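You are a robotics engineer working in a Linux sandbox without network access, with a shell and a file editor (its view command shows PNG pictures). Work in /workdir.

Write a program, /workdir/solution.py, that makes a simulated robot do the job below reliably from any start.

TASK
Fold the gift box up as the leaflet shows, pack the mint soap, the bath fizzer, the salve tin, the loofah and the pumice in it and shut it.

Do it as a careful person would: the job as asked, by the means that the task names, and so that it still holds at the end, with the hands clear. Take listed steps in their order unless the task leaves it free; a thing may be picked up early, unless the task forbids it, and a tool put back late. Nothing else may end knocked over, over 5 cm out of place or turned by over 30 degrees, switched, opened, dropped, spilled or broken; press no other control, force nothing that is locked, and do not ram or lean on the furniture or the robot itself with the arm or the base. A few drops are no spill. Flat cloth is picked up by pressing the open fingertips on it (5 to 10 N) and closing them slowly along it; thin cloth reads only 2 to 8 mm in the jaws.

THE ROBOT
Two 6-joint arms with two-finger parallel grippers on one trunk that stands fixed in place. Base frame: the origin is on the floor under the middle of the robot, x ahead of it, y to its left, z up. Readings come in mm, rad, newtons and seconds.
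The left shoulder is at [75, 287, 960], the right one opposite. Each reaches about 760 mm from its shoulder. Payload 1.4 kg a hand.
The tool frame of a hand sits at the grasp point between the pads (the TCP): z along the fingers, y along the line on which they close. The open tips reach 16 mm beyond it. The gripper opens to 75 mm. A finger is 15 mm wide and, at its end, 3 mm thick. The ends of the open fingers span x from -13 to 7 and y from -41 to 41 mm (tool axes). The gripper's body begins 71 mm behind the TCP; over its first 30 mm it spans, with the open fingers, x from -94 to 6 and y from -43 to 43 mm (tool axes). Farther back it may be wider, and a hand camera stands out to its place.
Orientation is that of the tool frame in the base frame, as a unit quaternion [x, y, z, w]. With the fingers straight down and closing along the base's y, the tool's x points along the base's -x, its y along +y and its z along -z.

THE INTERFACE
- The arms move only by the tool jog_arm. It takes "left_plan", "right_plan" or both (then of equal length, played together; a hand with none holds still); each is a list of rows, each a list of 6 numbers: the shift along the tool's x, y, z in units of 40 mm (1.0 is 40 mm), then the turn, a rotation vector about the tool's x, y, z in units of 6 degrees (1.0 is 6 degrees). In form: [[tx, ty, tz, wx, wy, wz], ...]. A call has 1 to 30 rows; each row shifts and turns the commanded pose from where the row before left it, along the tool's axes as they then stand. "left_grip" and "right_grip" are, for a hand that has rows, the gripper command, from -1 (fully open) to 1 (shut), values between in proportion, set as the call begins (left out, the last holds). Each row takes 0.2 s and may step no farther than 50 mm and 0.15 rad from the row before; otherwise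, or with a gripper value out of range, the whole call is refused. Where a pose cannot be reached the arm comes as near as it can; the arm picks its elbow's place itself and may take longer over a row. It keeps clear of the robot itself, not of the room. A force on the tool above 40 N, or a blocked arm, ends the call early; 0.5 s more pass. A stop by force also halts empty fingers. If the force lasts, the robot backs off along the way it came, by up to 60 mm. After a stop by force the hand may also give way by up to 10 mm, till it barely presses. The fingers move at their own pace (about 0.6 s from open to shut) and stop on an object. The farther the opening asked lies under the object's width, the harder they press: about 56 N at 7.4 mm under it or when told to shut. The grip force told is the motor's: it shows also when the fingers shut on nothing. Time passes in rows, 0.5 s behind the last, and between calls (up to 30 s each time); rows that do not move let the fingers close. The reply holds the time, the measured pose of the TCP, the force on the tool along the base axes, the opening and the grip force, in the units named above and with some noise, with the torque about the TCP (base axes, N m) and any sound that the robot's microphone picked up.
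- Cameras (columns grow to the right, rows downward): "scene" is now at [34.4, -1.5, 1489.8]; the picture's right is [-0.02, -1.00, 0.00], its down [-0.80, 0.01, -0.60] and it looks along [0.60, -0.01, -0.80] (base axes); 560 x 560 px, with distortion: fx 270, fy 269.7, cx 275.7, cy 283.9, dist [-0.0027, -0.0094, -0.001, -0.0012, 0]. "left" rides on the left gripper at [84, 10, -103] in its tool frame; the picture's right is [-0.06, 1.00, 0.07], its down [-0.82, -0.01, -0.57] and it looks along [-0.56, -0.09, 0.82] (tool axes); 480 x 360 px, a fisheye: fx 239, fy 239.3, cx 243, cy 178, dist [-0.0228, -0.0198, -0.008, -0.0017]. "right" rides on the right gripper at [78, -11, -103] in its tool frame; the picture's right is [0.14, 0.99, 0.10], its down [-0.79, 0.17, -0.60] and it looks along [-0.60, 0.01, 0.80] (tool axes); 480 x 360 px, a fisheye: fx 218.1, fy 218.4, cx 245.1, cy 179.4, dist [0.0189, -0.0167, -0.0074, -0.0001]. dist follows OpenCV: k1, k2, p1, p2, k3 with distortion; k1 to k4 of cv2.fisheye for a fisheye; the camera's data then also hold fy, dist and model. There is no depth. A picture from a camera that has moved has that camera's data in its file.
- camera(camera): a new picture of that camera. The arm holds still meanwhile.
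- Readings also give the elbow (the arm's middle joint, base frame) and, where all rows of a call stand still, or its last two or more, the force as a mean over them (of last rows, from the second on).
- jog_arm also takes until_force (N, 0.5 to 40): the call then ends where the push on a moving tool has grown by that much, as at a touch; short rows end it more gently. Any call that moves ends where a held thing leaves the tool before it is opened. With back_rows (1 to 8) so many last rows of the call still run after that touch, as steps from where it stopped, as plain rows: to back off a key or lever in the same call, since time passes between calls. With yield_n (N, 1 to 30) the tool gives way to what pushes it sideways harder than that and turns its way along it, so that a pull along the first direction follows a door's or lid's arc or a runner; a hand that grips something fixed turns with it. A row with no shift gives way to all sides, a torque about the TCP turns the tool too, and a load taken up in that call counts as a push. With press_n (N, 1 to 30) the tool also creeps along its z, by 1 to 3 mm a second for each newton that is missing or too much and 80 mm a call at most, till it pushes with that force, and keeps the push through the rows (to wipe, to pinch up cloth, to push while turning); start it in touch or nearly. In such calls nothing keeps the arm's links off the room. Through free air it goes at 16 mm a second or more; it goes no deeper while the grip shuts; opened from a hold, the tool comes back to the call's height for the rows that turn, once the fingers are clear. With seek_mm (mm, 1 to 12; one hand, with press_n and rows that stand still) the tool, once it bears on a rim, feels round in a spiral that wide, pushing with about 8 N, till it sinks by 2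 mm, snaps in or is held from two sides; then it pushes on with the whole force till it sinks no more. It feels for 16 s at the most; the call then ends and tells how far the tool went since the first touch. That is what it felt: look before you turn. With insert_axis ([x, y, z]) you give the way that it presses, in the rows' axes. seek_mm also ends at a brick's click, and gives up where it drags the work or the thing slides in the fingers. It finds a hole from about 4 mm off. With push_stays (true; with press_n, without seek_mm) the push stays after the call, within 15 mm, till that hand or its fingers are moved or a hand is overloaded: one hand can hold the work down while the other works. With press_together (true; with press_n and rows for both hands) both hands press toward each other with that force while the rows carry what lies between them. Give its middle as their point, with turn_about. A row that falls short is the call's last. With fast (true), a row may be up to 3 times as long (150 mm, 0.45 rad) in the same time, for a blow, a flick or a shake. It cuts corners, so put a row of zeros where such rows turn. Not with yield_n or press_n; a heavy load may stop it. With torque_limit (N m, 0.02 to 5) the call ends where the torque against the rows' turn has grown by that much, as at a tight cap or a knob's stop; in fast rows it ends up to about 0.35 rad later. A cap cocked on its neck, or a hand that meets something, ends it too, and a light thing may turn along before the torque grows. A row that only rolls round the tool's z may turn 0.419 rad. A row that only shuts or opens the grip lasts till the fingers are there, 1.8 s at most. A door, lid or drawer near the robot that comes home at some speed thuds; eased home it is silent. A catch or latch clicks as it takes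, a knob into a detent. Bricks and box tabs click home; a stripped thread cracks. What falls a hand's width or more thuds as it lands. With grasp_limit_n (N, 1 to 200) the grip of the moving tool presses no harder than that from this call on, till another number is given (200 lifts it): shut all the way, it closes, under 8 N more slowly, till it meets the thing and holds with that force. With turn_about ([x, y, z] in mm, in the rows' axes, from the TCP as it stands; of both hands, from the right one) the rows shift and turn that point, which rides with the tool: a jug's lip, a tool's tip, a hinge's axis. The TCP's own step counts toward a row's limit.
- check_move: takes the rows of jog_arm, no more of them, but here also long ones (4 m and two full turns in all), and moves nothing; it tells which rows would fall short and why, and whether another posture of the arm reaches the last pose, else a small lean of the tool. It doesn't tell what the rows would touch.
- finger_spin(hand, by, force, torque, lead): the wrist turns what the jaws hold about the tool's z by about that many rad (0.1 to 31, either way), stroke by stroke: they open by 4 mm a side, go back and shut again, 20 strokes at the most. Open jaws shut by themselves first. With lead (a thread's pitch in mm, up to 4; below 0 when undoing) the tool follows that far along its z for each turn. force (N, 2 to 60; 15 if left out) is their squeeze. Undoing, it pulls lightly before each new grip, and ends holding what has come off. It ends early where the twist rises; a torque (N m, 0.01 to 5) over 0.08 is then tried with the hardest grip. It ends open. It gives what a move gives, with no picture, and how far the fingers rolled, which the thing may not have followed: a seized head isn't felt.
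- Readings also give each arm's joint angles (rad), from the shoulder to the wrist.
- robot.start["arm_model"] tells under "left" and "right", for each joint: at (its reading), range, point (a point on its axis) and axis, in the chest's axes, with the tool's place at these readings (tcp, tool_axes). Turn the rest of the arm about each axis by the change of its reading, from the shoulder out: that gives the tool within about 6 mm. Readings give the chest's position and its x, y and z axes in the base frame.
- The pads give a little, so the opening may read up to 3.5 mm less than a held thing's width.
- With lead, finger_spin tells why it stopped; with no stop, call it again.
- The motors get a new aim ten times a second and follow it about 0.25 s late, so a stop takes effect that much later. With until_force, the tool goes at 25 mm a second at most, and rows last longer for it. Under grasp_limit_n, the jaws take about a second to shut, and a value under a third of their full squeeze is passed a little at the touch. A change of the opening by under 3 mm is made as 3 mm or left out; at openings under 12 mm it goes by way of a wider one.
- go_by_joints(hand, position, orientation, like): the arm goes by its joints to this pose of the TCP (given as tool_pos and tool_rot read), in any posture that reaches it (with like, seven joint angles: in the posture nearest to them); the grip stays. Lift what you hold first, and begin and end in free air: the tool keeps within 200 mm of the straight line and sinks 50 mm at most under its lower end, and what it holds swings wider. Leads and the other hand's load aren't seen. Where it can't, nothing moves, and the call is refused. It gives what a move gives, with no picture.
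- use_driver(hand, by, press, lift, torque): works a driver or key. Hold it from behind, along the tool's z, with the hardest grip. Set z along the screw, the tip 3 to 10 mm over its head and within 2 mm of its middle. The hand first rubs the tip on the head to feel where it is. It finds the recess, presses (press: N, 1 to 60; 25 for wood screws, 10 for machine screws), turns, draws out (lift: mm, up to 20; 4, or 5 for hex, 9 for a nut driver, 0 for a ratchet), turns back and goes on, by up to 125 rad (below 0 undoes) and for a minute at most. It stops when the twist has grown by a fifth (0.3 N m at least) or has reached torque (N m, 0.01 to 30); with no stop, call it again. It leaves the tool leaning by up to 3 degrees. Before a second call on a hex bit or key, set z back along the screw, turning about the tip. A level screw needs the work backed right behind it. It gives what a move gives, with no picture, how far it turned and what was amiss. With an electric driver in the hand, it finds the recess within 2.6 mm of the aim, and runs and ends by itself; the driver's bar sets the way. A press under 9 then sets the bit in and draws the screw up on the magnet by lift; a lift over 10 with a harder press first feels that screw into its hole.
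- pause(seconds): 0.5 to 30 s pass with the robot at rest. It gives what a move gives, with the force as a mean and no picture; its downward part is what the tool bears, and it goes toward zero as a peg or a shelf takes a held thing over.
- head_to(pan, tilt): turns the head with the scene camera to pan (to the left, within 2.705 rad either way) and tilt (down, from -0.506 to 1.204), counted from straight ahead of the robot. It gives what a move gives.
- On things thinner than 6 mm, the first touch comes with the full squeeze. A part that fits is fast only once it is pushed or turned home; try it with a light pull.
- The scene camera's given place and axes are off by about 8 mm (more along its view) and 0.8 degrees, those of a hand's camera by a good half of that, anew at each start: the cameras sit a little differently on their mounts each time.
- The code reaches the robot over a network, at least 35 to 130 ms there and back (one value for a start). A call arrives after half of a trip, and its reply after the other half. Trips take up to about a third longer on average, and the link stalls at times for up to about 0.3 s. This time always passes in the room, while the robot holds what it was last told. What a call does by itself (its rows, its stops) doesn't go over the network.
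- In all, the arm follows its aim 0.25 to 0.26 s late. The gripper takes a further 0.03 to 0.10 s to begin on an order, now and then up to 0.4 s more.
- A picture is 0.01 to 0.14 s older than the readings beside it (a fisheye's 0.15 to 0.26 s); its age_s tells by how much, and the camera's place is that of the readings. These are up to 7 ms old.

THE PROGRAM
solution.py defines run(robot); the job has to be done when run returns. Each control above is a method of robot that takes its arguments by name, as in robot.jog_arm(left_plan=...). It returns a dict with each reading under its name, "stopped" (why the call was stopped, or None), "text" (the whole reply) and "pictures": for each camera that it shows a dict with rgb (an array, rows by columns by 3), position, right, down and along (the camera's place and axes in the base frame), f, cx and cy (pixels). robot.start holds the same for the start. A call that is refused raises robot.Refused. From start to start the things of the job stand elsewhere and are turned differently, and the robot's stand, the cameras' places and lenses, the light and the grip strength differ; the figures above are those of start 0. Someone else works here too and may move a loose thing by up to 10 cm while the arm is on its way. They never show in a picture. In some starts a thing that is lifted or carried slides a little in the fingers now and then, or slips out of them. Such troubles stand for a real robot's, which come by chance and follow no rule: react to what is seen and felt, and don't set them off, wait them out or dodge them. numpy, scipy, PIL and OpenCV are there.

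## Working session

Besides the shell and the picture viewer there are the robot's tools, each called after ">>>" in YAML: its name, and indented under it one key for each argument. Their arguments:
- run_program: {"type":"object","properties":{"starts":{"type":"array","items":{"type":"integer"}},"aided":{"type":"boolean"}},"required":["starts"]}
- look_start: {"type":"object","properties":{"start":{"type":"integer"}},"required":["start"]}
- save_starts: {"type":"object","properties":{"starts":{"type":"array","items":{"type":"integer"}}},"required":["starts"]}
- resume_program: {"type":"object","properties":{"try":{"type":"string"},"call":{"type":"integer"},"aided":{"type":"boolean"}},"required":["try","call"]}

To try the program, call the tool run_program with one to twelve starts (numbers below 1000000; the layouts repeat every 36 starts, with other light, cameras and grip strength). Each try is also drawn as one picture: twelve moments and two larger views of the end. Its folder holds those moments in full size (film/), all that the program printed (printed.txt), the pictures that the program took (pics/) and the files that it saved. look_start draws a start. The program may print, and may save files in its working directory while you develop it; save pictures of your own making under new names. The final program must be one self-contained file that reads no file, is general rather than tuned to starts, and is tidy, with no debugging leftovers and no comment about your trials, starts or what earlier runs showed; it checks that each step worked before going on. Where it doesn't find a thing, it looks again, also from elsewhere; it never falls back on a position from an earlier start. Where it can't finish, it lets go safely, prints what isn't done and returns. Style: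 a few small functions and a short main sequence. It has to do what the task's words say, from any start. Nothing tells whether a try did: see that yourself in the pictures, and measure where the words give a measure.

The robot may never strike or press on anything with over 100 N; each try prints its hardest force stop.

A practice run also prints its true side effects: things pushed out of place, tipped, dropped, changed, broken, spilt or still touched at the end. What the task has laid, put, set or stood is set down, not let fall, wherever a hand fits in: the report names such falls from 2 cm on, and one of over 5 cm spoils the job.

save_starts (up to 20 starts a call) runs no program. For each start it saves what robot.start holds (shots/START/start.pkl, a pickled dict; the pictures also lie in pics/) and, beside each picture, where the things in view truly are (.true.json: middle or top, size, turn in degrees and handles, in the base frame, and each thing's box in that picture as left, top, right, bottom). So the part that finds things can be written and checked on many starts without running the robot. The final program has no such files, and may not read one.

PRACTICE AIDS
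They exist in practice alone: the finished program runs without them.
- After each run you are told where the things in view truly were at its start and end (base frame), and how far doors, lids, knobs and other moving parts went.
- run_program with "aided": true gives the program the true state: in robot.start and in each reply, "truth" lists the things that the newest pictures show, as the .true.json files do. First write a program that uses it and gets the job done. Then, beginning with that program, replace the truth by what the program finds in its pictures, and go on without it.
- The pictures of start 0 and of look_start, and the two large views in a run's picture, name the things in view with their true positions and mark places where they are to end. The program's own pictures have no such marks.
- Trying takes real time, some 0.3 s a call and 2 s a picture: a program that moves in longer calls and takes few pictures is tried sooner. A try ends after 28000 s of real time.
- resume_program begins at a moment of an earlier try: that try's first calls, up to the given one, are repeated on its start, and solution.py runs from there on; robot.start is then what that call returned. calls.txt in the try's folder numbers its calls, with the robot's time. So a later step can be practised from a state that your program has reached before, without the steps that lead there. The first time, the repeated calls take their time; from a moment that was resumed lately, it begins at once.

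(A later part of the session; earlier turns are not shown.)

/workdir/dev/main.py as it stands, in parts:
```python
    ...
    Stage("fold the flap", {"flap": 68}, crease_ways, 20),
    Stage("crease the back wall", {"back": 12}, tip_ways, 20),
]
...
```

>>> resume_program:
  try: "128_start25205"
  call: 318
  aided: true

```text
start 25205: the program ran to its end; ended at 1683 s after 738 calls; force stops 1, the hardest at 51 N; side effects: none; picture: runs/129_start25205/film.png
truly, at the start (base frame, mm): gift box middle [275.0, 277.0, 739.0], turned -4.0 degrees; mint soap middle [224.0, -80.0, 756.0], turned 29.0 degrees; gift box inside top [275.0, 279.0, 740.0], turned -4.0 degrees; bath fizzer middle [299.0, -81.0, 757.0], turned 23.0 degrees; salve tin middle [287.0, -11.0, 756.0], turned -37.0 degrees; loofah middle [221.0, -18.0, 759.0]; pumice middle [358.0, -37.0, 757.0], turned 7.0 degrees; treats board middle [290.0, -31.0, 742.0], turned 94.0 degrees; gift box inner wall middle [265.0, 121.0, 739.0], turned to -0.0 degrees (shut 90.0, open 0.0); gift box wall top middle [267.0, 148.0, 739.0], turned to -0.0 degrees (shut 90.0, open 0.0); gift box front wall middle [269.0, 176.0, 739.0], turned to -0.0 degrees (shut 90.0, open 0.0); gift box right side middle [396.0, 270.0, 739.0], turned to 0.0 degrees (shut 90.0, open 0.0); gift box back wall middle [281.0, 378.0, 739.0], turned to -0.0 degrees (shut 90.0, open 0.0); gift box right front ear middle [389.0, 167.0, 739.0], turned to -0.0 degrees (shut 90.0, open 0.0); gift box left side middle [154.0, 285.0, 739.0], turned to 0.0 degrees (shut 90.0, open 0.0); gift box left front ear middle [148.0, 182.0, 739.0], turned to -0.0 degrees (shut 90.0, open 0.0)
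truly, at the end (base frame, mm): gift box middle [371.0, 194.0, 739.0], turned 2.0 degrees; mint soap middle [323.0, 169.0, 750.0], turned 28.0 degrees; gift box inside top [371.0, 195.0, 740.0], turned 2.0 degrees; bath fizzer middle [324.0, 234.0, 751.0], turned -38.0 degrees; salve tin middle [372.0, 221.0, 750.0], turned -150.0 degrees; loofah middle [406.0, 186.0, 753.0]; pumice middle [426.0, 240.0, 751.0], turned -117.0 degrees; gift box left back ear middle [300.0, 264.0, 763.0], turned to 89.6 degrees (shut 90.0, open 0.0); gift box back wall middle [368.0, 271.0, 763.0], turned to 87.5 degrees (shut 90.0, open 0.0); gift box right back ear middle [437.0, 270.0, 763.0], turned to 89.7 degrees (shut 90.0, open 0.0); gift box left lid wing middle [280.0, 194.0, 769.0], turned to 92.6 degrees (shut 90.0, open 0.0); gift box lid middle [371.0, 201.0, 787.0], turned to 93.0 degrees (shut 90.0, open 0.0); gift box left side middle [275.0, 190.0, 763.0], turned to 91.2 degrees (shut 90.0, open 0.0); gift box right lid wing middle [462.0, 202.0, 769.0], turned to 93.0 degrees (shut 90.0, open 0.0)
truly, parts that move: gift box inner wall turns from 90 (shut) to 0 (open) degrees: -0 at the start, -0 to 108.3 on the way, 93.7 at the end; gift box wall top turns from 90 (shut) to 0 (open) degrees: -0 at the start, -0.2 to 97.4 on the way, 85.5 at the end; gift box front wall turns from 90 (shut) to 0 (open) degrees: -0 at the start, -0.5 to 91.1 on the way, 89.4 at the end; gift box right side turns from 90 (shut) to 0 (open) degrees: 0 at the start, 0 to 151.6 on the way, 90.3 at the end; gift box back wall turns from 90 (shut) to 0 (open) degrees: -0 at the start, -1.5 to 87.5 on the way, 87.5 at the end; gift box right front ear turns from 90 (shut) to 0 (open) degrees: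 -0 at the start, -42.1 to 152.8 on the way, 89.6 at the end; gift box left side turns from 90 (shut) to 0 (open) degrees: 0 at the start, 0 to 140.4 on the way, 91.2 at the end; gift box left front ear turns from 90 (shut) to 0 (open) degrees: -0 at the start, -8.9 to 141.5 on the way, 89.6 at the end
```

```bash
cd /workdir && cat runs/129_start25205/log.txt | cut -c1-170
```

```text
319 tuck L lbe 25 > ls=84/88 lfe=-1/-9 lbe=91/102 rs=87 rfe=-21 rbe=-22 ERR [-9  0  0  0] 
342 carry ll [444 267  90] >  
360 tuck L lfe 160 > lfe=80 
383 carry ll [324 362 100] >  
400 tuck L rfe 100 > rs=90 rfe=87 
423 tuck L rbe 85 <s#21:57> > rbe=97 
446 tip L front > front=17 
464 carry lr [336 248  50] >  
482 carry ll [336 248  50] >  
499 roll R 33 <l#33:58> ~~ 534 click, click > front=89 top=83 inner=96 ls=89 lfe=90 
543 carry ll [252 153  10] > lbe=87/102 
561 carry lr [264 210   0] >  
578 lift L lw > lw=24 
595 lift L lw > lw=40 
616 scoop L lw > lw=66 
636 bend L -10 lw > lw=93 
655 lift L rw > rw=23 
672 lift L rw > rw=25 
689 scoop L rw > rw=65 
713 bend L -10 rw > rw=93 
731 lift L flap > flap=23 
749 lift L flap > flap=29/33 
766 carry lr [336 267  90] <s#74:45> > front=90/80 lfe=90 rfe=90/86 ERR [ 1 -9  0  0] 
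787 scoop L flap > top=83/87 flap=67 
810 tip L back > back=23 
== mark pack 829 t=1308 
830 carry ll [348 210  90] > rbe=95/104 
857 take left [-293  149    9] 53x35 y119 s1.04 lean30 mint [ 7 -4  8] y118 put [-25  48]  [ 2 -1 -5] y115 
888 take left [-250   10    9] 53x35 y99 s1.01 lean0 pumi [ 4 -1  9] y97 
RECOVER the fingers missed  turned up (array([-194.,   21.,    9.]), 'pumi [  4 -17   9] y100') 
911 take left [-194    6    9] 53x35 y99 s1.00 lean0 pumi [ 4 -2  9] y100 put [ 39 -52]  [ 4 -5 -4] y151 
939 take left [-293   68    9] 47x47 y89 s1.03 lean0 bath [5 1 9] y112 put [39 48]  [ 4 -3 -4] y50 
970 take left [-229  133    9] 47x47 y90 s1.06 lean30 loof [ 6 -5 11] y90 put [-21 -48]  [ 6 -4 -2] y89 
1002 take left [-219   87    9] 41x41 y86 s1.02 lean0 salv [ 7 -2  8] y51 put [15 -4]  [11 -4 -5] y117 
1024 shut L   !! 1042  row 3 (right hand): the held thing left the tool; the commande <r#116:46> > back=88 lid=93 flap=87 rbe=90/103 ERR [-11   0   0   0] 
== mark end 1056 t=1683 
```

```bash
cd /workdir && sed -i 's/{"back": 12}, tip_ways/{"back": 15}, tip_ways/' dev/main.py && python3 dev/final.py && cp solution.py final_v4.py && rm -rf dev_130 && cp -r dev dev_130
```

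```text
unused in tip_ways ['folds']
unused in roll_ways ['name']
unused in lock_ways ['name', 'folds']
unused in shut_ways ['name']
unused run
unused __getattr__
1962 lines; longest 142
```

>>> run_program:
  starts: [63980,90009,147610,324011,540017,800013]

```text
start 63980: the program ran to its end; ended at 1216 s after 804 calls; force stops 0; side effects: none; picture: runs/130_start63980/film.png
truly, at the start (base frame, mm): gift box middle [442.0, 176.0, 734.0], turned -93.0 degrees; mint soap middle [480.0, -63.0, 753.0], turned 162.0 degrees; gift box inside top [443.0, 176.0, 735.0], turned -93.0 degrees; bath fizzer middle [496.0, -144.0, 753.0], turned 100.0 degrees; salve tin middle [392.0, -132.0, 753.0], turned 64.0 degrees; loofah middle [448.0, -212.0, 754.0]; pumice middle [364.0, -236.0, 753.0], turned 46.0 degrees; gift box wall top middle [313.0, 183.0, 734.0], turned to -0.0 degrees (shut 90.0, open 0.0); gift box inner wall middle [285.0, 185.0, 734.0], turned to -0.0 degrees (shut 90.0, open 0.0); gift box front wall middle [340.0, 182.0, 734.0], turned to -0.0 degrees (shut 90.0, open 0.0); gift box right front ear middle [332.0, 61.0, 734.0], turned to -0.0 degrees (shut 90.0, open 0.0); gift box right side middle [435.0, 55.0, 734.0], turned to 0.0 degrees (shut 90.0, open 0.0); treats board middle [431.0, -165.0, 737.0], turned -53.0 degrees; gift box left front ear middle [346.0, 303.0, 734.0], turned to -0.0 degrees (shut 90.0, open 0.0); gift box left side middle [448.0, 297.0, 734.0], turned to 0.0 degrees (shut 90.0, open 0.0); gift box back wall middle [543.0, 170.0, 734.0], turned to -0.0 degrees (shut 90.0, open 0.0)
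truly, at the end (base frame, mm): gift box middle [359.0, 81.0, 734.0], turned -12.0 degrees; mint soap middle [298.0, 63.0, 746.0], turned -160.0 degrees; gift box inside top [359.0, 83.0, 735.0], turned -12.0 degrees; bath fizzer middle [312.0, 124.0, 747.0], turned 90.0 degrees; salve tin middle [348.0, 60.0, 746.0], turned -128.0 degrees; loofah middle [386.0, 107.0, 748.0]; pumice middle [402.0, 43.0, 746.0], turned 135.0 degrees; treats board middle [431.0, -165.0, 737.0], turned -53.0 degrees; gift box left back ear middle [307.0, 167.0, 758.0], turned to 89.5 degrees (shut 90.0, open 0.0)
truly, parts that move: gift box wall top turns from 90 (shut) to 0 (open) degrees: -0 at the start, -0 to 97.4 on the way, 81.9 at the end; gift box inner wall turns from 90 (shut) to 0 (open) degrees: -0 at the start, -0 to 109.8 on the way, 97.2 at the end; gift box front wall turns from 90 (shut) to 0 (open) degrees: -0 at the start, -0 to 90.5 on the way, 89.5 at the end; gift box right front ear turns from 90 (shut) to 0 (open) degrees: -0 at the start, -28.9 to 159.3 on the way, 89.6 at the end; gift box right side turns from 90 (shut) to 0 (open) degrees: 0 at the start, 0 to 148.4 on the way, 90.8 at the end; gift box left front ear turns from 90 (shut) to 0 (open) degrees: -0 at the start, -27.7 to 150.1 on the way, 89.6 at the end; gift box left side turns from 90 (shut) to 0 (open) degrees: 0 at the start, 0 to 147.6 on the way, 91.5 at the end; gift box back wall turns from 90 (shut) to 0 (open) degrees: -0 at the start, -1.3 to 88.3 on the way, 87.8 at the end

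start 90009: the program ran to its end; ended at 1318 s after 899 calls; force stops 0; side effects: none; picture: runs/130_start90009/film.png
truly, at the start (base frame, mm): gift box middle [430.0, 212.0, 750.0], turned -40.0 degrees; mint soap middle [507.0, -187.0, 767.0], turned -19.0 degrees; gift box inside top [431.0, 213.0, 751.0], turned -40.0 degrees; bath fizzer middle [577.0, -120.0, 768.0], turned 41.0 degrees; salve tin middle [442.0, -118.0, 768.0], turned 93.0 degrees; loofah middle [516.0, -80.0, 769.0]; pumice middle [594.0, -14.0, 769.0], turned -69.0 degrees; gift box wall top middle [346.0, 113.0, 750.0], turned to -0.0 degrees (shut 90.0, open 0.0); gift box inner wall middle [329.0, 92.0, 750.0], turned to -0.0 degrees (shut 90.0, open 0.0); gift box front wall middle [364.0, 134.0, 750.0], turned to -0.0 degrees (shut 90.0, open 0.0); gift box left front ear middle [271.0, 212.0, 750.0], turned to -0.0 degrees (shut 90.0, open 0.0); gift box left side middle [337.0, 290.0, 750.0], turned to 0.0 degrees (shut 90.0, open 0.0); gift box right front ear middle [456.0, 55.0, 750.0], turned to -0.0 degrees (shut 90.0, open 0.0); gift box right side middle [522.0, 133.0, 750.0], turned to 0.0 degrees (shut 90.0, open 0.0); treats board middle [539.0, -89.0, 753.0], turned 146.0 degrees; gift box back wall middle [495.0, 289.0, 750.0], turned to -0.0 degrees (shut 90.0, open 0.0)
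truly, at the end (base frame, mm): gift box middle [369.0, 85.0, 750.0], turned -11.0 degrees; mint soap middle [417.0, 53.0, 761.0], turned 137.0 degrees; gift box inside top [369.0, 87.0, 751.0], turned -11.0 degrees; bath fizzer middle [418.0, 114.0, 762.0], turned 119.0 degrees; salve tin middle [349.0, 122.0, 762.0], turned 38.0 degrees; loofah middle [308.0, 71.0, 763.0]; pumice middle [358.0, 58.0, 763.0], turned -178.0 degrees; gift box left back ear middle [316.0, 171.0, 774.0], turned to 89.4 degrees (shut 90.0, open 0.0)
truly, parts that move: gift box wall top turns from 90 (shut) to 0 (open) degrees: -0 at the start, -0 to 97.3 on the way, 83.4 at the end; gift box inner wall turns from 90 (shut) to 0 (open) degrees: -0 at the start, -0 to 109.4 on the way, 95.8 at the end; gift box front wall turns from 90 (shut) to 0 (open) degrees: -0 at the start, -1 to 90.5 on the way, 89.5 at the end; gift box left front ear turns from 90 (shut) to 0 (open) degrees: -0 at the start, -31.7 to 138.6 on the way, 89.6 at the end; gift box left side turns from 90 (shut) to 0 (open) degrees: 0 at the start, 0 to 149.1 on the way, 90.2 at the end; gift box right front ear turns from 90 (shut) to 0 (open) degrees: -0 at the start, -29.2 to 156.7 on the way, 89.6 at the end; gift box right side turns from 90 (shut) to 0 (open) degrees: 0 at the start, 0 to 148.5 on the way, 90.8 at the end; gift box back wall turns from 90 (shut) to 0 (open) degrees: -0 at the start, -1.4 to 87.7 on the way, 87.7 at the end

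start 147610: the program ran to its end; ended at 1254 s after 843 calls; force stops 0; side effects: none; picture: runs/130_start147610/film.png
truly, at the start (base frame, mm): gift box middle [457.0, 112.0, 745.0], turned -103.0 degrees; mint soap middle [342.0, -128.0, 764.0], turned -10.0 degrees; gift box inside top [458.0, 112.0, 747.0], turned -103.0 degrees; bath fizzer middle [408.0, -240.0, 764.0], turned -136.0 degrees; salve tin middle [429.0, -135.0, 764.0], turned -108.0 degrees; loofah middle [325.0, -188.0, 765.0]; pumice middle [330.0, -324.0, 764.0], turned -132.0 degrees; gift box right front ear middle [330.0, 17.0, 745.0], turned to -0.0 degrees (shut 90.0, open 0.0); gift box inner wall middle [304.0, 147.0, 745.0], turned to -0.0 degrees (shut 90.0, open 0.0); gift box wall top middle [331.0, 141.0, 745.0], turned to -0.0 degrees (shut 90.0, open 0.0); gift box front wall middle [358.0, 135.0, 745.0], turned to -0.0 degrees (shut 90.0, open 0.0); gift box right side middle [429.0, -6.0, 745.0], turned to 0.0 degrees (shut 90.0, open 0.0); treats board middle [364.0, -220.0, 748.0], turned -17.0 degrees; gift box left front ear middle [384.0, 253.0, 745.0], turned to -0.0 degrees (shut 90.0, open 0.0); gift box right back ear middle [527.0, -29.0, 745.0], turned to 0.0 degrees (shut 90.0, open 0.0); gift box left side middle [484.0, 230.0, 745.0], turned to 0.0 degrees (shut 90.0, open 0.0)
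truly, at the end (base frame, mm): gift box middle [351.0, 85.0, 745.0], turned -11.0 degrees; mint soap middle [343.0, 69.0, 758.0], turned -11.0 degrees; gift box inside top [351.0, 87.0, 747.0], turned -11.0 degrees; bath fizzer middle [301.0, 124.0, 758.0], turned -147.0 degrees; salve tin middle [371.0, 118.0, 758.0], turned -163.0 degrees; loofah middle [293.0, 67.0, 759.0]; pumice middle [399.0, 47.0, 758.0], turned -43.0 degrees; treats board middle [364.0, -220.0, 748.0], turned -17.0 degrees; gift box left back ear middle [297.0, 171.0, 770.0], turned to 89.4 degrees (shut 90.0, open 0.0); gift box back wall middle [366.0, 161.0, 770.0], turned to 87.5 degrees (shut 90.0, open 0.0)
truly, parts that move: gift box right front ear turns from 90 (shut) to 0 (open) degrees: -0 at the start, -28.3 to 153.4 on the way, 89.6 at the end; gift box inner wall turns from 90 (shut) to 0 (open) degrees: -0 at the start, -0 to 108.6 on the way, 97.7 at the end; gift box wall top turns from 90 (shut) to 0 (open) degrees: -0 at the start, -0 to 97.8 on the way, 81.4 at the end; gift box front wall turns from 90 (shut) to 0 (open) degrees: -0 at the start, -0 to 90.5 on the way, 89.5 at the end; gift box right side turns from 90 (shut) to 0 (open) degrees: 0 at the start, 0 to 148.3 on the way, 90.5 at the end; gift box left front ear turns from 90 (shut) to 0 (open) degrees: -0 at the start, -26.9 to 150.9 on the way, 89.6 at the end; gift box right back ear turns from 90 (shut) to 0 (open) degrees: 0 at the start, -28.8 to 157.3 on the way, 88 at the end; gift box left side turns from 90 (shut) to 0 (open) degrees: 0 at the start, 0 to 147.4 on the way, 89.7 at the end

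start 324011: the program ran to its end; ended at 1271 s after 850 calls; force stops 0; side effects: none; picture: runs/130_start324011/film.png
truly, at the start (base frame, mm): gift box middle [476.0, 178.0, 747.0], turned -34.0 degrees; mint soap middle [641.0, -226.0, 764.0], turned 163.0 degrees; gift box inside top [477.0, 180.0, 749.0], turned -34.0 degrees; bath fizzer middle [567.0, -205.0, 766.0], turned -24.0 degrees; salve tin middle [626.0, -303.0, 764.0], turned 53.0 degrees; loofah middle [560.0, -270.0, 765.0]; pumice middle [486.0, -254.0, 764.0], turned -125.0 degrees; gift box left front ear middle [319.0, 160.0, 747.0], turned to -0.0 degrees (shut 90.0, open 0.0); gift box inner wall middle [389.0, 48.0, 747.0], turned to -0.0 degrees (shut 90.0, open 0.0); gift box wall top middle [405.0, 71.0, 747.0], turned to -0.0 degrees (shut 90.0, open 0.0); gift box front wall middle [420.0, 94.0, 747.0], turned to -0.0 degrees (shut 90.0, open 0.0); gift box left side middle [375.0, 245.0, 747.0], turned to 0.0 degrees (shut 90.0, open 0.0); gift box right front ear middle [520.0, 26.0, 747.0], turned to -0.0 degrees (shut 90.0, open 0.0); gift box right side middle [577.0, 111.0, 747.0], turned to 0.0 degrees (shut 90.0, open 0.0); gift box left back ear middle [431.0, 329.0, 747.0], turned to 0.0 degrees (shut 90.0, open 0.0); gift box back wall middle [532.0, 263.0, 747.0], turned to -0.0 degrees (shut 90.0, open 0.0)
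truly, at the end (base frame, mm): gift box middle [350.0, 67.0, 747.0], turned -2.0 degrees; mint soap middle [360.0, 73.0, 759.0], turned -179.0 degrees; gift box inside top [350.0, 69.0, 749.0], turned -2.0 degrees; bath fizzer middle [390.0, 111.0, 761.0], turned 18.0 degrees; salve tin middle [313.0, 117.0, 759.0], turned 144.0 degrees; loofah middle [303.0, 47.0, 760.0]; pumice middle [401.0, 38.0, 759.0], turned -34.0 degrees; treats board middle [580.0, -243.0, 750.0], turned -94.0 degrees
truly, parts that move: gift box left front ear turns from 90 (shut) to 0 (open) degrees: -0 at the start, -27.8 to 143.3 on the way, 89.6 at the end; gift box inner wall turns from 90 (shut) to 0 (open) degrees: -0 at the start, -0 to 108.8 on the way, 96.8 at the end; gift box wall top turns from 90 (shut) to 0 (open) degrees: -0 at the start, -0 to 97.5 on the way, 82.3 at the end; gift box front wall turns from 90 (shut) to 0 (open) degrees: -0 at the start, -0.4 to 90.5 on the way, 89.5 at the end; gift box left side turns from 90 (shut) to 0 (open) degrees: 0 at the start, 0 to 148.1 on the way, 89.7 at the end; gift box right front ear turns from 90 (shut) to 0 (open) degrees: -0 at the start, -31.3 to 154.5 on the way, 89.6 at the end; gift box right side turns from 90 (shut) to 0 (open) degrees: 0 at the start, 0 to 149 on the way, 90.6 at the end; gift box left back ear turns from 90 (shut) to 0 (open) degrees: 0 at the start, -27.9 to 157.5 on the way, 83.3 at the end

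start 540017: the program ran to its end; ended at 1287 s after 847 calls; force stops 0; side effects: none; picture: runs/130_start540017/film.png
truly, at the start (base frame, mm): gift box middle [429.0, 198.0, 749.0], turned -107.0 degrees; mint soap middle [402.0, -143.0, 766.0], turned 87.0 degrees; gift box inside top [431.0, 198.0, 750.0], turned -107.0 degrees; bath fizzer middle [246.0, -113.0, 768.0], turned -148.0 degrees; salve tin middle [298.0, -190.0, 768.0], turned -120.0 degrees; loofah middle [334.0, -103.0, 768.0]; pumice middle [236.0, -174.0, 767.0], turned 92.0 degrees; gift box right front ear middle [297.0, 112.0, 749.0], turned to -0.0 degrees (shut 90.0, open 0.0); gift box right side middle [395.0, 82.0, 749.0], turned to 0.0 degrees (shut 90.0, open 0.0); gift box front wall middle [332.0, 227.0, 749.0], turned to -0.0 degrees (shut 90.0, open 0.0); gift box wall top middle [306.0, 235.0, 749.0], turned to -0.0 degrees (shut 90.0, open 0.0); gift box inner wall middle [279.0, 243.0, 749.0], turned to -0.0 degrees (shut 90.0, open 0.0); treats board middle [308.0, -146.0, 752.0], turned 81.0 degrees; gift box right back ear middle [491.0, 54.0, 749.0], turned to 0.0 degrees (shut 90.0, open 0.0); gift box back wall middle [526.0, 169.0, 749.0], turned to -0.0 degrees (shut 90.0, open 0.0); gift box left front ear middle [366.0, 344.0, 749.0], turned to -0.0 degrees (shut 90.0, open 0.0)
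truly, at the end (base frame, mm): gift box middle [353.0, 87.0, 749.0], turned -11.0 degrees; mint soap middle [295.0, 71.0, 760.0], turned 16.0 degrees; gift box inside top [353.0, 89.0, 750.0], turned -11.0 degrees; loofah middle [407.0, 123.0, 762.0]; pumice middle [388.0, 50.0, 761.0], turned 178.0 degrees; treats board middle [308.0, -146.0, 752.0], turned 81.0 degrees; gift box left back ear middle [299.0, 172.0, 774.0], turned to 89.5 degrees (shut 90.0, open 0.0); gift box back wall middle [368.0, 163.0, 774.0], turned to 87.5 degrees (shut 90.0, open 0.0)
truly, parts that move: gift box right front ear turns from 90 (shut) to 0 (open) degrees: -0 at the start, -27.4 to 157.5 on the way, 89.6 at the end; gift box right side turns from 90 (shut) to 0 (open) degrees: 0 at the start, 0 to 147.5 on the way, 90.5 at the end; gift box front wall turns from 90 (shut) to 0 (open) degrees: -0 at the start, -0 to 90.5 on the way, 89.5 at the end; gift box wall top turns from 90 (shut) to 0 (open) degrees: -0 at the start, -0 to 97.3 on the way, 82.6 at the end; gift box inner wall turns from 90 (shut) to 0 (open) degrees: -0 at the start, -0 to 110.2 on the way, 96.5 at the end; gift box right back ear turns from 90 (shut) to 0 (open) degrees: 0 at the start, -27.8 to 165.5 on the way, 89.8 at the end; gift box back wall turns from 90 (shut) to 0 (open) degrees: -0 at the start, -1.3 to 88.7 on the way, 87.5 at the end; gift box left front ear turns from 90 (shut) to 0 (open) degrees: -0 at the start, -27.8 to 153 on the way, 89.6 at the end

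start 800013: the program ran to its end; ended at 1317 s after 880 calls; force stops 0; side effects: none; picture: runs/130_start800013/film.png
truly, at the start (base frame, mm): gift box middle [415.0, 214.0, 732.0], turned -58.0 degrees; mint soap middle [564.0, -181.0, 748.0], turned 158.0 degrees; gift box inside top [416.0, 215.0, 733.0], turned -58.0 degrees; bath fizzer middle [501.0, -150.0, 751.0], turned -165.0 degrees; salve tin middle [635.0, -131.0, 749.0], turned -101.0 degrees; loofah middle [567.0, -76.0, 750.0]; pumice middle [648.0, -41.0, 749.0], turned -48.0 degrees; gift box wall top middle [306.0, 145.0, 732.0], turned to -0.0 degrees (shut 90.0, open 0.0); gift box inner wall middle [282.0, 131.0, 732.0], turned to -0.0 degrees (shut 90.0, open 0.0); gift box front wall middle [329.0, 160.0, 732.0], turned to -0.0 degrees (shut 90.0, open 0.0); gift box right front ear middle [393.0, 57.0, 732.0], turned to -0.0 degrees (shut 90.0, open 0.0); gift box left front ear middle [264.0, 262.0, 732.0], turned to -0.0 degrees (shut 90.0, open 0.0); gift box right side middle [479.0, 112.0, 732.0], turned to 0.0 degrees (shut 90.0, open 0.0); gift box left side middle [350.0, 317.0, 732.0], turned to 0.0 degrees (shut 90.0, open 0.0); gift box back wall middle [500.0, 268.0, 732.0], turned to -0.0 degrees (shut 90.0, open 0.0); gift box right back ear middle [564.0, 166.0, 732.0], turned to 0.0 degrees (shut 90.0, open 0.0)
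truly, at the end (base frame, mm): gift box middle [400.0, 58.0, 732.0], turned 9.0 degrees; gift box inside top [399.0, 59.0, 733.0], turned 9.0 degrees; bath fizzer middle [350.0, 20.0, 745.0], turned 174.0 degrees; pumice middle [397.0, 71.0, 744.0], turned -55.0 degrees
truly, parts that move: gift box wall top turns from 90 (shut) to 0 (open) degrees: -0 at the start, -0 to 98.2 on the way, 94.8 at the end; gift box inner wall turns from 90 (shut) to 0 (open) degrees: -0 at the start, -0 to 107.2 on the way, 84.4 at the end; gift box front wall turns from 90 (shut) to 0 (open) degrees: -0 at the start, -0 to 90.9 on the way, 89.5 at the end; gift box right front ear turns from 90 (shut) to 0 (open) degrees: -0 at the start, -25.5 to 151.7 on the way, 89.6 at the end; gift box left front ear turns from 90 (shut) to 0 (open) degrees: -0 at the start, -34.8 to 141 on the way, 89.6 at the end; gift box right side turns from 90 (shut) to 0 (open) degrees: 0 at the start, 0 to 146.9 on the way, 90.8 at the end; gift box left side turns from 90 (shut) to 0 (open) degrees: 0 at the start, 0 to 149.7 on the way, 90 at the end; gift box back wall turns from 90 (shut) to 0 (open) degrees: -0 at the start, -1.3 to 88.8 on the way, 88.7 at the end
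```

```bash
cd /workdir && dev/E 130; cat runs/130_*/printed.txt
```

```text
(no output)
```

View /tmp/a.png

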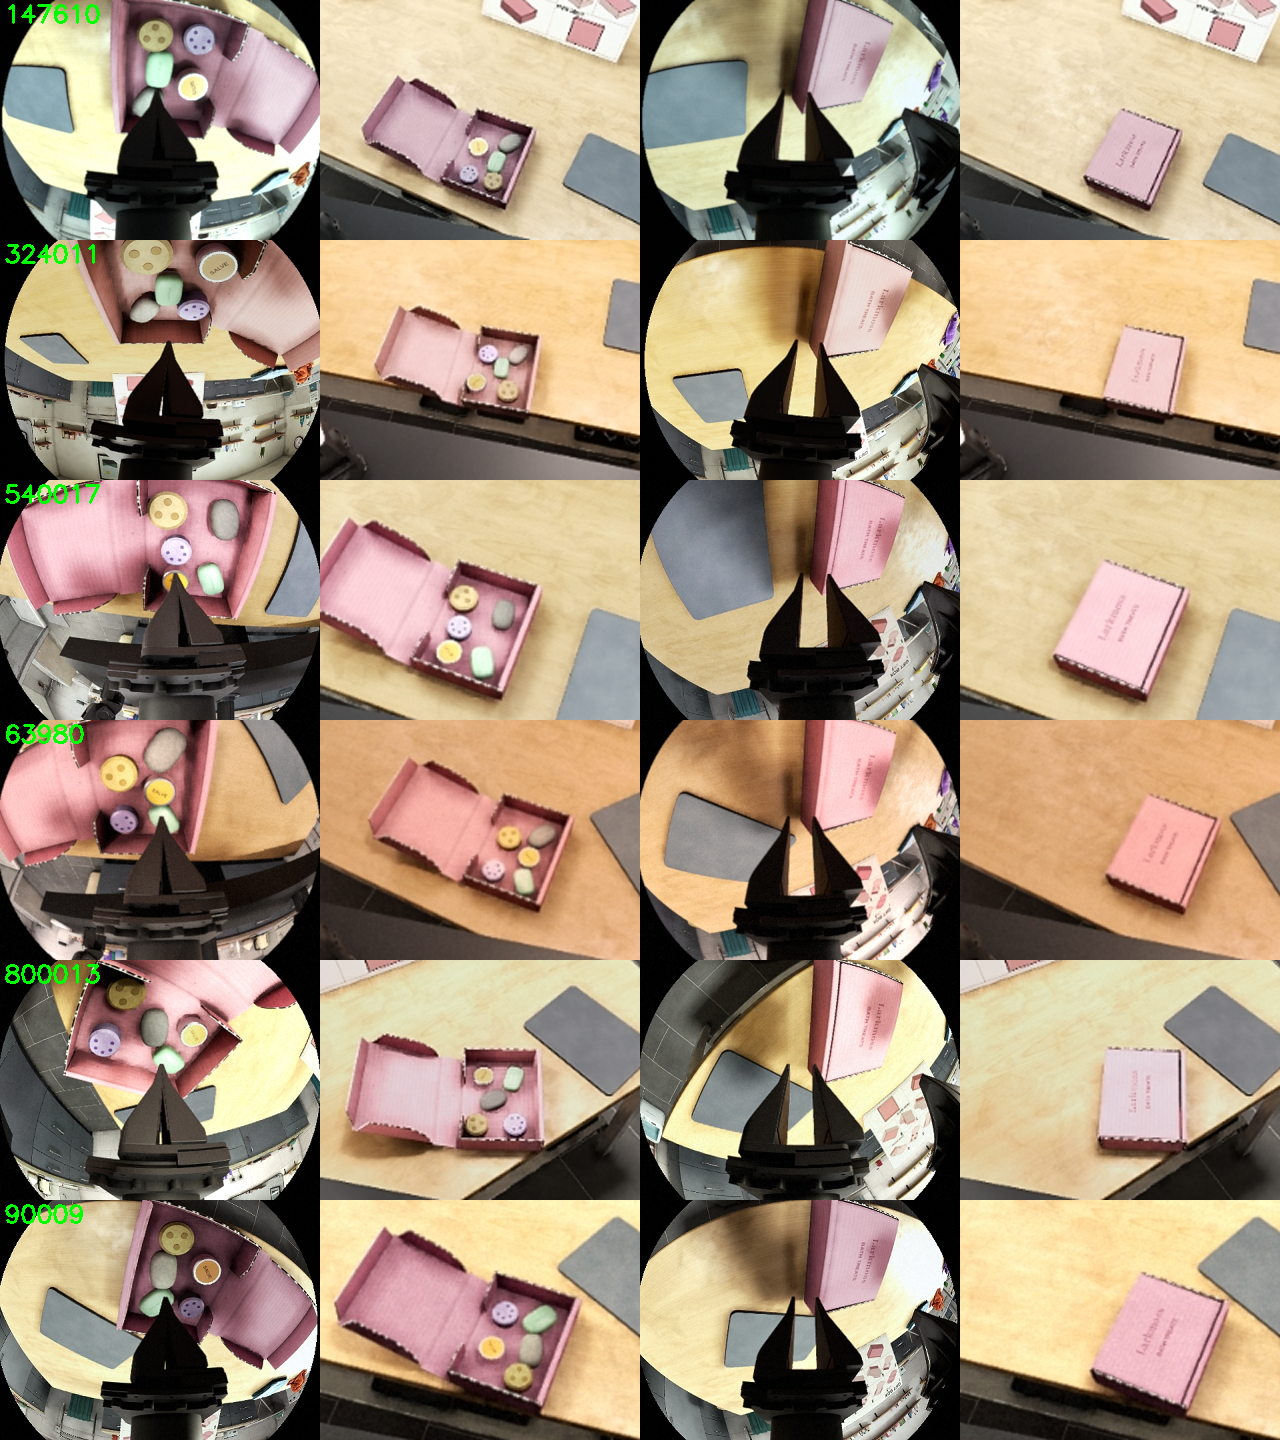

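>>> run_program:
  starts: [108035,180005,252022,396034,468029,612031]

```text
start 108035: the program ran to its end; ended at 1290 s after 863 calls; force stops 0; side effects: none; picture: runs/131_start108035/film.png
truly, at the start (base frame, mm): gift box middle [457.0, 195.0, 745.0], turned -96.0 degrees; mint soap middle [388.0, -117.0, 761.0], turned 48.0 degrees; gift box inside top [459.0, 195.0, 746.0], turned -96.0 degrees; bath fizzer middle [488.0, -57.0, 763.0], turned 31.0 degrees; salve tin middle [522.0, -164.0, 762.0], turned -7.0 degrees; loofah middle [435.0, -183.0, 763.0]; pumice middle [554.0, -221.0, 763.0], turned 26.0 degrees; gift box right front ear middle [342.0, 86.0, 745.0], turned to -0.0 degrees (shut 90.0, open 0.0); gift box wall top middle [329.0, 209.0, 745.0], turned to -0.0 degrees (shut 90.0, open 0.0); gift box inner wall middle [302.0, 212.0, 745.0], turned to -0.0 degrees (shut 90.0, open 0.0); gift box front wall middle [356.0, 206.0, 745.0], turned to -0.0 degrees (shut 90.0, open 0.0); treats board middle [496.0, -167.0, 748.0], turned 35.0 degrees; gift box right side middle [444.0, 75.0, 745.0], turned to 0.0 degrees (shut 90.0, open 0.0); gift box left front ear middle [368.0, 327.0, 745.0], turned to -0.0 degrees (shut 90.0, open 0.0); gift box right back ear middle [544.0, 64.0, 745.0], turned to 0.0 degrees (shut 90.0, open 0.0); gift box back wall middle [558.0, 184.0, 745.0], turned to -0.0 degrees (shut 90.0, open 0.0)
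truly, at the end (base frame, mm): gift box middle [354.0, 82.0, 745.0], turned -11.0 degrees; mint soap middle [399.0, 45.0, 756.0], turned 138.0 degrees; gift box inside top [354.0, 84.0, 746.0], turned -11.0 degrees; bath fizzer middle [379.0, 104.0, 757.0], turned -129.0 degrees; salve tin middle [339.0, 53.0, 757.0], turned -126.0 degrees; loofah middle [322.0, 128.0, 758.0]; pumice middle [293.0, 73.0, 758.0], turned 82.0 degrees; gift box left back ear middle [301.0, 167.0, 769.0], turned to 89.7 degrees (shut 90.0, open 0.0); treats board middle [496.0, -167.0, 748.0], turned 35.0 degrees; gift box back wall middle [369.0, 158.0, 769.0], turned to 87.5 degrees (shut 90.0, open 0.0)
truly, parts that move: gift box right front ear turns from 90 (shut) to 0 (open) degrees: -0 at the start, -27.8 to 154.3 on the way, 89.6 at the end; gift box wall top turns from 90 (shut) to 0 (open) degrees: -0 at the start, -0 to 98 on the way, 82.4 at the end; gift box inner wall turns from 90 (shut) to 0 (open) degrees: -0 at the start, -0 to 109.4 on the way, 96.7 at the end; gift box front wall turns from 90 (shut) to 0 (open) degrees: -0 at the start, -0 to 90.5 on the way, 89.5 at the end; gift box right side turns from 90 (shut) to 0 (open) degrees: 0 at the start, 0 to 148.1 on the way, 90.4 at the end; gift box left front ear turns from 90 (shut) to 0 (open) degrees: -0 at the start, -27.8 to 155.4 on the way, 89.6 at the end; gift box right back ear turns from 90 (shut) to 0 (open) degrees: 0 at the start, -27.8 to 157.4 on the way, 88.6 at the end; gift box back wall turns from 90 (shut) to 0 (open) degrees: -0 at the start, -1.4 to 88 on the way, 87.5 at the end

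start 180005: the program ran to its end; ended at 1515 s after 982 calls; force stops 2, the hardest at 54 N; side effects: none; picture: runs/131_start180005/film.png
truly, at the start (base frame, mm): gift box middle [275.0, 277.0, 739.0], turned -4.0 degrees; mint soap middle [224.0, -80.0, 756.0], turned 29.0 degrees; gift box inside top [275.0, 279.0, 740.0], turned -4.0 degrees; bath fizzer middle [299.0, -80.0, 757.0], turned 23.0 degrees; salve tin middle [287.0, -11.0, 756.0], turned -37.0 degrees; loofah middle [221.0, -18.0, 759.0]; pumice middle [358.0, -37.0, 757.0], turned 7.0 degrees; treats board middle [290.0, -31.0, 742.0], turned 94.0 degrees; gift box front wall middle [269.0, 176.0, 739.0], turned to -0.0 degrees (shut 90.0, open 0.0); gift box right side middle [396.0, 270.0, 739.0], turned to 0.0 degrees (shut 90.0, open 0.0); gift box back wall middle [281.0, 378.0, 739.0], turned to -0.0 degrees (shut 90.0, open 0.0); gift box wall top middle [267.0, 148.0, 739.0], turned to -0.0 degrees (shut 90.0, open 0.0); gift box inner wall middle [265.0, 121.0, 739.0], turned to -0.0 degrees (shut 90.0, open 0.0); gift box right front ear middle [389.0, 167.0, 739.0], turned to -0.0 degrees (shut 90.0, open 0.0); gift box left side middle [154.0, 285.0, 739.0], turned to 0.0 degrees (shut 90.0, open 0.0); gift box right back ear middle [402.0, 370.0, 739.0], turned to 0.0 degrees (shut 90.0, open 0.0)
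truly, at the end (base frame, mm): gift box middle [356.0, 202.0, 739.0], turned -2.0 degrees; mint soap middle [301.0, 173.0, 750.0], turned 37.0 degrees; gift box inside top [356.0, 203.0, 740.0], turned -2.0 degrees; bath fizzer middle [401.0, 169.0, 751.0], turned 112.0 degrees; salve tin middle [363.0, 184.0, 760.0], turned 55.0 degrees; loofah middle [328.0, 222.0, 753.0]; pumice middle [410.0, 240.0, 751.0], turned -123.0 degrees; gift box left back ear middle [290.0, 277.0, 763.0], turned to 89.5 degrees (shut 90.0, open 0.0); gift box back wall middle [358.0, 279.0, 763.0], turned to 87.5 degrees (shut 90.0, open 0.0); gift box right back ear middle [427.0, 273.0, 763.0], turned to 89.5 degrees (shut 90.0, open 0.0); gift box left lid wing middle [265.0, 209.0, 767.0], turned to 92.6 degrees (shut 90.0, open 0.0); gift box lid middle [356.0, 209.0, 786.0], turned to 94.0 degrees (shut 90.0, open 0.0); gift box left side middle [260.0, 205.0, 763.0], turned to 91.5 degrees (shut 90.0, open 0.0); gift box right lid wing middle [447.0, 203.0, 767.0], turned to 92.7 degrees (shut 90.0, open 0.0)
truly, parts that move: gift box front wall turns from 90 (shut) to 0 (open) degrees: -0 at the start, -0.8 to 90.8 on the way, 89.5 at the end; gift box right side turns from 90 (shut) to 0 (open) degrees: 0 at the start, 0 to 152.2 on the way, 90.5 at the end; gift box back wall turns from 90 (shut) to 0 (open) degrees: -0 at the start, -1.3 to 88.4 on the way, 87.5 at the end; gift box wall top turns from 90 (shut) to 0 (open) degrees: -0 at the start, -0.2 to 98.1 on the way, 82.5 at the end; gift box inner wall turns from 90 (shut) to 0 (open) degrees: -0 at the start, -0 to 111.4 on the way, 96.6 at the end; gift box right front ear turns from 90 (shut) to 0 (open) degrees: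 -0 at the start, -44.6 to 155.2 on the way, 89.6 at the end; gift box left side turns from 90 (shut) to 0 (open) degrees: 0 at the start, 0 to 147.1 on the way, 91.5 at the end; gift box right back ear turns from 90 (shut) to 0 (open) degrees: 0 at the start, -45 to 158.1 on the way, 89.5 at the end

start 252022: the program ran to its end; ended at 1314 s after 818 calls; force stops 0; side effects: none; picture: runs/131_start252022/film.png
truly, at the start (base frame, mm): gift box middle [274.0, 236.0, 743.0], turned 36.0 degrees; mint soap middle [291.0, -101.0, 762.0], turned -48.0 degrees; gift box inside top [273.0, 237.0, 745.0], turned 36.0 degrees; bath fizzer middle [365.0, -128.0, 762.0], turned -24.0 degrees; salve tin middle [307.0, -30.0, 761.0], turned 136.0 degrees; loofah middle [357.0, -64.0, 762.0]; pumice middle [436.0, -64.0, 762.0], turned -21.0 degrees; treats board middle [362.0, -78.0, 746.0], turned 86.0 degrees; gift box front wall middle [333.0, 154.0, 743.0], turned to -0.0 degrees (shut 90.0, open 0.0); gift box right side middle [372.0, 307.0, 743.0], turned to -0.0 degrees (shut 90.0, open 0.0); gift box wall top middle [350.0, 131.0, 743.0], turned to -0.0 degrees (shut 90.0, open 0.0); gift box right front ear middle [432.0, 224.0, 743.0], turned to -0.0 degrees (shut 90.0, open 0.0); gift box inner wall middle [366.0, 109.0, 743.0], turned to -0.0 degrees (shut 90.0, open 0.0); gift box back wall middle [214.0, 318.0, 743.0], turned to -0.0 degrees (shut 90.0, open 0.0); gift box left side middle [176.0, 164.0, 743.0], turned to 0.0 degrees (shut 90.0, open 0.0); gift box right back ear middle [312.0, 388.0, 743.0], turned to 0.0 degrees (shut 90.0, open 0.0)
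truly, at the end (base frame, mm): gift box middle [336.0, 181.0, 743.0], turned -1.0 degrees; mint soap middle [388.0, 219.0, 756.0], turned -118.0 degrees; gift box inside top [336.0, 183.0, 745.0], turned -1.0 degrees; bath fizzer middle [379.0, 153.0, 756.0], turned -126.0 degrees; salve tin middle [335.0, 155.0, 755.0], turned 135.0 degrees; loofah middle [306.0, 223.0, 756.0]; pumice middle [287.0, 162.0, 756.0], turned 113.0 degrees; gift box left back ear middle [268.0, 256.0, 768.0], turned to 89.4 degrees (shut 90.0, open 0.0); gift box back wall middle [337.0, 259.0, 768.0], turned to 87.5 degrees (shut 90.0, open 0.0); gift box right back ear middle [406.0, 254.0, 767.0], turned to 89.5 degrees (shut 90.0, open 0.0); gift box left lid wing middle [245.0, 187.0, 772.0], turned to 92.1 degrees (shut 90.0, open 0.0); gift box lid middle [336.0, 188.0, 791.0], turned to 93.6 degrees (shut 90.0, open 0.0); gift box left side middle [239.0, 183.0, 768.0], turned to 89.8 degrees (shut 90.0, open 0.0); gift box right lid wing middle [427.0, 184.0, 772.0], turned to 93.0 degrees (shut 90.0, open 0.0)
truly, parts that move: gift box front wall turns from 90 (shut) to 0 (open) degrees: -0 at the start, -0.8 to 90.8 on the way, 89.4 at the end; gift box right side turns from 90 (shut) to 0 (open) degrees: -0 at the start, -0 to 150 on the way, 90.5 at the end; gift box wall top turns from 90 (shut) to 0 (open) degrees: -0 at the start, -0.2 to 97.9 on the way, 91.3 at the end; gift box right front ear turns from 90 (shut) to 0 (open) degrees: -0 at the start, -36 to 151.8 on the way, 89.6 at the end; gift box inner wall turns from 90 (shut) to 0 (open) degrees: -0 at the start, -0 to 108.9 on the way, 87.8 at the end; gift box back wall turns from 90 (shut) to 0 (open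) degrees: -0 at the start, -1.4 to 87.5 on the way, 87.5 at the end; gift box left side turns from 90 (shut) to 0 (open) degrees: 0 at the start, 0 to 144.4 on the way, 89.8 at the end; gift box right back ear turns from 90 (shut) to 0 (open) degrees: 0 at the start, -36.5 to 168.7 on the way, 89.5 at the end

start 396034: the program ran to its end; ended at 1433 s after 898 calls; force stops 0; side effects: none; picture: runs/131_start396034/film.png
truly, at the start (base frame, mm): gift box middle [465.0, 56.0, 744.0], turned -57.0 degrees; mint soap middle [430.0, -377.0, 762.0], turned 23.0 degrees; gift box inside top [466.0, 57.0, 746.0], turned -57.0 degrees; bath fizzer middle [486.0, -283.0, 764.0], turned -124.0 degrees; salve tin middle [357.0, -352.0, 763.0], turned 91.0 degrees; loofah middle [375.0, -271.0, 765.0]; pumice middle [433.0, -217.0, 763.0], turned 95.0 degrees; gift box inner wall middle [334.0, -31.0, 744.0], turned to -0.0 degrees (shut 90.0, open 0.0); gift box left front ear middle [313.0, 100.0, 744.0], turned to -0.0 degrees (shut 90.0, open 0.0); gift box wall top middle [357.0, -16.0, 744.0], turned to -0.0 degrees (shut 90.0, open 0.0); gift box front wall middle [381.0, 0.0, 744.0], turned to -0.0 degrees (shut 90.0, open 0.0); gift box left side middle [398.0, 157.0, 744.0], turned to 0.0 degrees (shut 90.0, open 0.0); treats board middle [437.0, -298.0, 748.0], turned 162.0 degrees; gift box right front ear middle [446.0, -102.0, 744.0], turned to -0.0 degrees (shut 90.0, open 0.0); gift box right side middle [532.0, -45.0, 744.0], turned to 0.0 degrees (shut 90.0, open 0.0); gift box left back ear middle [482.0, 212.0, 744.0], turned to 0.0 degrees (shut 90.0, open 0.0)
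truly, at the end (base frame, mm): gift box middle [360.0, 79.0, 744.0], turned -2.0 degrees; mint soap middle [312.0, 51.0, 756.0], turned 31.0 degrees; gift box inside top [360.0, 81.0, 746.0], turned -2.0 degrees; bath fizzer middle [405.0, 115.0, 758.0], turned -35.0 degrees; pumice middle [409.0, 51.0, 756.0], turned 154.0 degrees; treats board middle [437.0, -298.0, 748.0], turned 162.0 degrees; gift box left back ear middle [294.0, 155.0, 769.0], turned to 89.5 degrees (shut 90.0, open 0.0); gift box back wall middle [363.0, 157.0, 769.0], turned to 87.5 degrees (shut 90.0, open 0.0)
truly, parts that move: gift box inner wall turns from 90 (shut) to 0 (open) degrees: -0 at the start, -0 to 107.9 on the way, 97.1 at the end; gift box left front ear turns from 90 (shut) to 0 (open) degrees: -0 at the start, -27.8 to 149.2 on the way, 89.6 at the end; gift box wall top turns from 90 (shut) to 0 (open) degrees: -0 at the start, -0 to 97.3 on the way, 81.9 at the end; gift box front wall turns from 90 (shut) to 0 (open) degrees: -0 at the start, -0 to 90.5 on the way, 89.5 at the end; gift box left side turns from 90 (shut) to 0 (open) degrees: 0 at the start, 0 to 147.9 on the way, 90.4 at the end; gift box right front ear turns from 90 (shut) to 0 (open) degrees: -0 at the start, -29.1 to 153.4 on the way, 89.6 at the end; gift box right side turns from 90 (shut) to 0 (open) degrees: 0 at the start, 0 to 148.5 on the way, 90.1 at the end; gift box left back ear turns from 90 (shut) to 0 (open) degrees: 0 at the start, -27.8 to 159.9 on the way, 89.5 at the end

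start 468029: the program ran to its end; ended at 1270 s after 814 calls; force stops 0; side effects: none; picture: runs/131_start468029/film.png
truly, at the start (base frame, mm): gift box middle [454.0, 174.0, 736.0], turned -76.0 degrees; mint soap middle [569.0, -162.0, 753.0], turned 81.0 degrees; gift box inside top [456.0, 174.0, 738.0], turned -76.0 degrees; bath fizzer middle [458.0, -171.0, 755.0], turned -41.0 degrees; salve tin middle [464.0, -88.0, 753.0], turned -125.0 degrees; loofah middle [518.0, -121.0, 755.0]; pumice middle [476.0, -6.0, 754.0], turned -7.0 degrees; gift box inner wall middle [302.0, 137.0, 736.0], turned to -0.0 degrees (shut 90.0, open 0.0); gift box wall top middle [328.0, 143.0, 736.0], turned to -0.0 degrees (shut 90.0, open 0.0); gift box front wall middle [356.0, 150.0, 736.0], turned to -0.0 degrees (shut 90.0, open 0.0); gift box right front ear middle [383.0, 32.0, 736.0], turned to -0.0 degrees (shut 90.0, open 0.0); gift box left front ear middle [325.0, 267.0, 736.0], turned to -0.0 degrees (shut 90.0, open 0.0); gift box right side middle [483.0, 56.0, 736.0], turned to 0.0 degrees (shut 90.0, open 0.0); gift box left side middle [425.0, 292.0, 736.0], turned to 0.0 degrees (shut 90.0, open 0.0); gift box back wall middle [552.0, 198.0, 736.0], turned to -0.0 degrees (shut 90.0, open 0.0); gift box right back ear middle [581.0, 81.0, 736.0], turned to 0.0 degrees (shut 90.0, open 0.0)
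truly, at the end (base frame, mm): gift box middle [340.0, 100.0, 736.0], turned -2.0 degrees; mint soap middle [390.0, 73.0, 747.0], turned -30.0 degrees; gift box inside top [340.0, 102.0, 738.0], turned -2.0 degrees; bath fizzer middle [384.0, 130.0, 750.0], turned 48.0 degrees; salve tin middle [341.0, 76.0, 748.0], turned -126.0 degrees; loofah middle [328.0, 135.0, 749.0]; pumice middle [288.0, 80.0, 748.0], turned 31.0 degrees; gift box left back ear middle [274.0, 176.0, 761.0], turned to 89.5 degrees (shut 90.0, open 0.0); gift box back wall middle [343.0, 178.0, 761.0], turned to 87.4 degrees (shut 90.0, open 0.0)
truly, parts that move: gift box inner wall turns from 90 (shut) to 0 (open) degrees: -0 at the start, -0 to 109.3 on the way, 96.6 at the end; gift box wall top turns from 90 (shut) to 0 (open) degrees: -0 at the start, -0 to 97.4 on the way, 82.5 at the end; gift box front wall turns from 90 (shut) to 0 (open) degrees: -0 at the start, -0 to 90.5 on the way, 89.5 at the end; gift box right front ear turns from 90 (shut) to 0 (open) degrees: -0 at the start, -27.8 to 159.4 on the way, 89.6 at the end; gift box left front ear turns from 90 (shut) to 0 (open) degrees: -0 at the start, -32.6 to 153.4 on the way, 89.6 at the end; gift box right side turns from 90 (shut) to 0 (open) degrees: 0 at the start, 0 to 148.2 on the way, 90.9 at the end; gift box left side turns from 90 (shut) to 0 (open) degrees: 0 at the start, 0 to 149.3 on the way, 90.4 at the end; gift box back wall turns from 90 (shut) to 0 (open) degrees: -0 at the start, -1.3 to 89.5 on the way, 87.4 at the end

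start 612031: the program ran to its end; ended at 1341 s after 888 calls; force stops 0; side effects: none; picture: runs/131_start612031/film.png
truly, at the start (base frame, mm): gift box middle [328.0, 185.0, 742.0], turned -90.0 degrees; mint soap middle [357.0, -86.0, 760.0], turned 24.0 degrees; gift box inside top [330.0, 185.0, 744.0], turned -90.0 degrees; bath fizzer middle [398.0, -142.0, 761.0], turned 121.0 degrees; salve tin middle [287.0, -123.0, 761.0], turned -25.0 degrees; loofah middle [335.0, -224.0, 763.0]; pumice middle [232.0, -231.0, 760.0], turned -109.0 degrees; gift box right front ear middle [226.0, 63.0, 742.0], turned to -0.0 degrees (shut 90.0, open 0.0); gift box right side middle [329.0, 64.0, 742.0], turned to 0.0 degrees (shut 90.0, open 0.0); treats board middle [312.0, -178.0, 745.0], turned -52.0 degrees; gift box front wall middle [227.0, 184.0, 742.0], turned to -0.0 degrees (shut 90.0, open 0.0); gift box wall top middle [199.0, 184.0, 742.0], turned to -0.0 degrees (shut 90.0, open 0.0); gift box right back ear middle [430.0, 64.0, 742.0], turned to 0.0 degrees (shut 90.0, open 0.0); gift box inner wall middle [172.0, 184.0, 742.0], turned to -0.0 degrees (shut 90.0, open 0.0); gift box back wall middle [429.0, 185.0, 742.0], turned to -0.0 degrees (shut 90.0, open 0.0); gift box right lid wing middle [529.0, 75.0, 742.0], turned to 0.0 degrees (shut 90.0, open 0.0)
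truly, at the end (base frame, mm): gift box middle [336.0, 106.0, 742.0], turned -1.0 degrees; mint soap middle [384.0, 78.0, 754.0], turned 155.0 degrees; gift box inside top [336.0, 108.0, 744.0], turned -1.0 degrees; bath fizzer middle [353.0, 138.0, 755.0], turned 75.0 degrees; salve tin middle [285.0, 79.0, 755.0], turned 8.0 degrees; loofah middle [331.0, 81.0, 757.0]; pumice middle [286.0, 145.0, 754.0], turned 143.0 degrees; treats board middle [312.0, -178.0, 745.0], turned -52.0 degrees; gift box left back ear middle [268.0, 181.0, 767.0], turned to 89.4 degrees (shut 90.0, open 0.0); gift box back wall middle [337.0, 184.0, 767.0], turned to 87.5 degrees (shut 90.0, open 0.0); gift box right back ear middle [405.0, 179.0, 766.0], turned to 89.6 degrees (shut 90.0, open 0.0)
truly, parts that move: gift box right front ear turns from 90 (shut) to 0 (open) degrees: -0 at the start, -31.5 to 151.2 on the way, 89.6 at the end; gift box right side turns from 90 (shut) to 0 (open) degrees: 0 at the start, 0 to 149 on the way, 91.5 at the end; gift box front wall turns from 90 (shut) to 0 (open) degrees: -0 at the start, -0.4 to 90.9 on the way, 89.5 at the end; gift box wall top turns from 90 (shut) to 0 (open) degrees: -0 at the start, -0.1 to 97.5 on the way, 94.4 at the end; gift box right back ear turns from 90 (shut) to 0 (open) degrees: 0 at the start, -32.1 to 167.8 on the way, 89.6 at the end; gift box inner wall turns from 90 (shut) to 0 (open) degrees: -0 at the start, -0 to 108.8 on the way, 84.7 at the end; gift box back wall turns from 90 (shut) to 0 (open) degrees: -0 at the start, -1.4 to 88.9 on the way, 87.5 at the end; gift box right lid wing turns from 90 (shut) to 0 (open) degrees: 0 at the start, 0 to 156.2 on the way, 92.9 at the end
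```

```bash
cd /workdir && dev/E 131; cat runs/131_*/printed.txt
```

```text
(no output)
```

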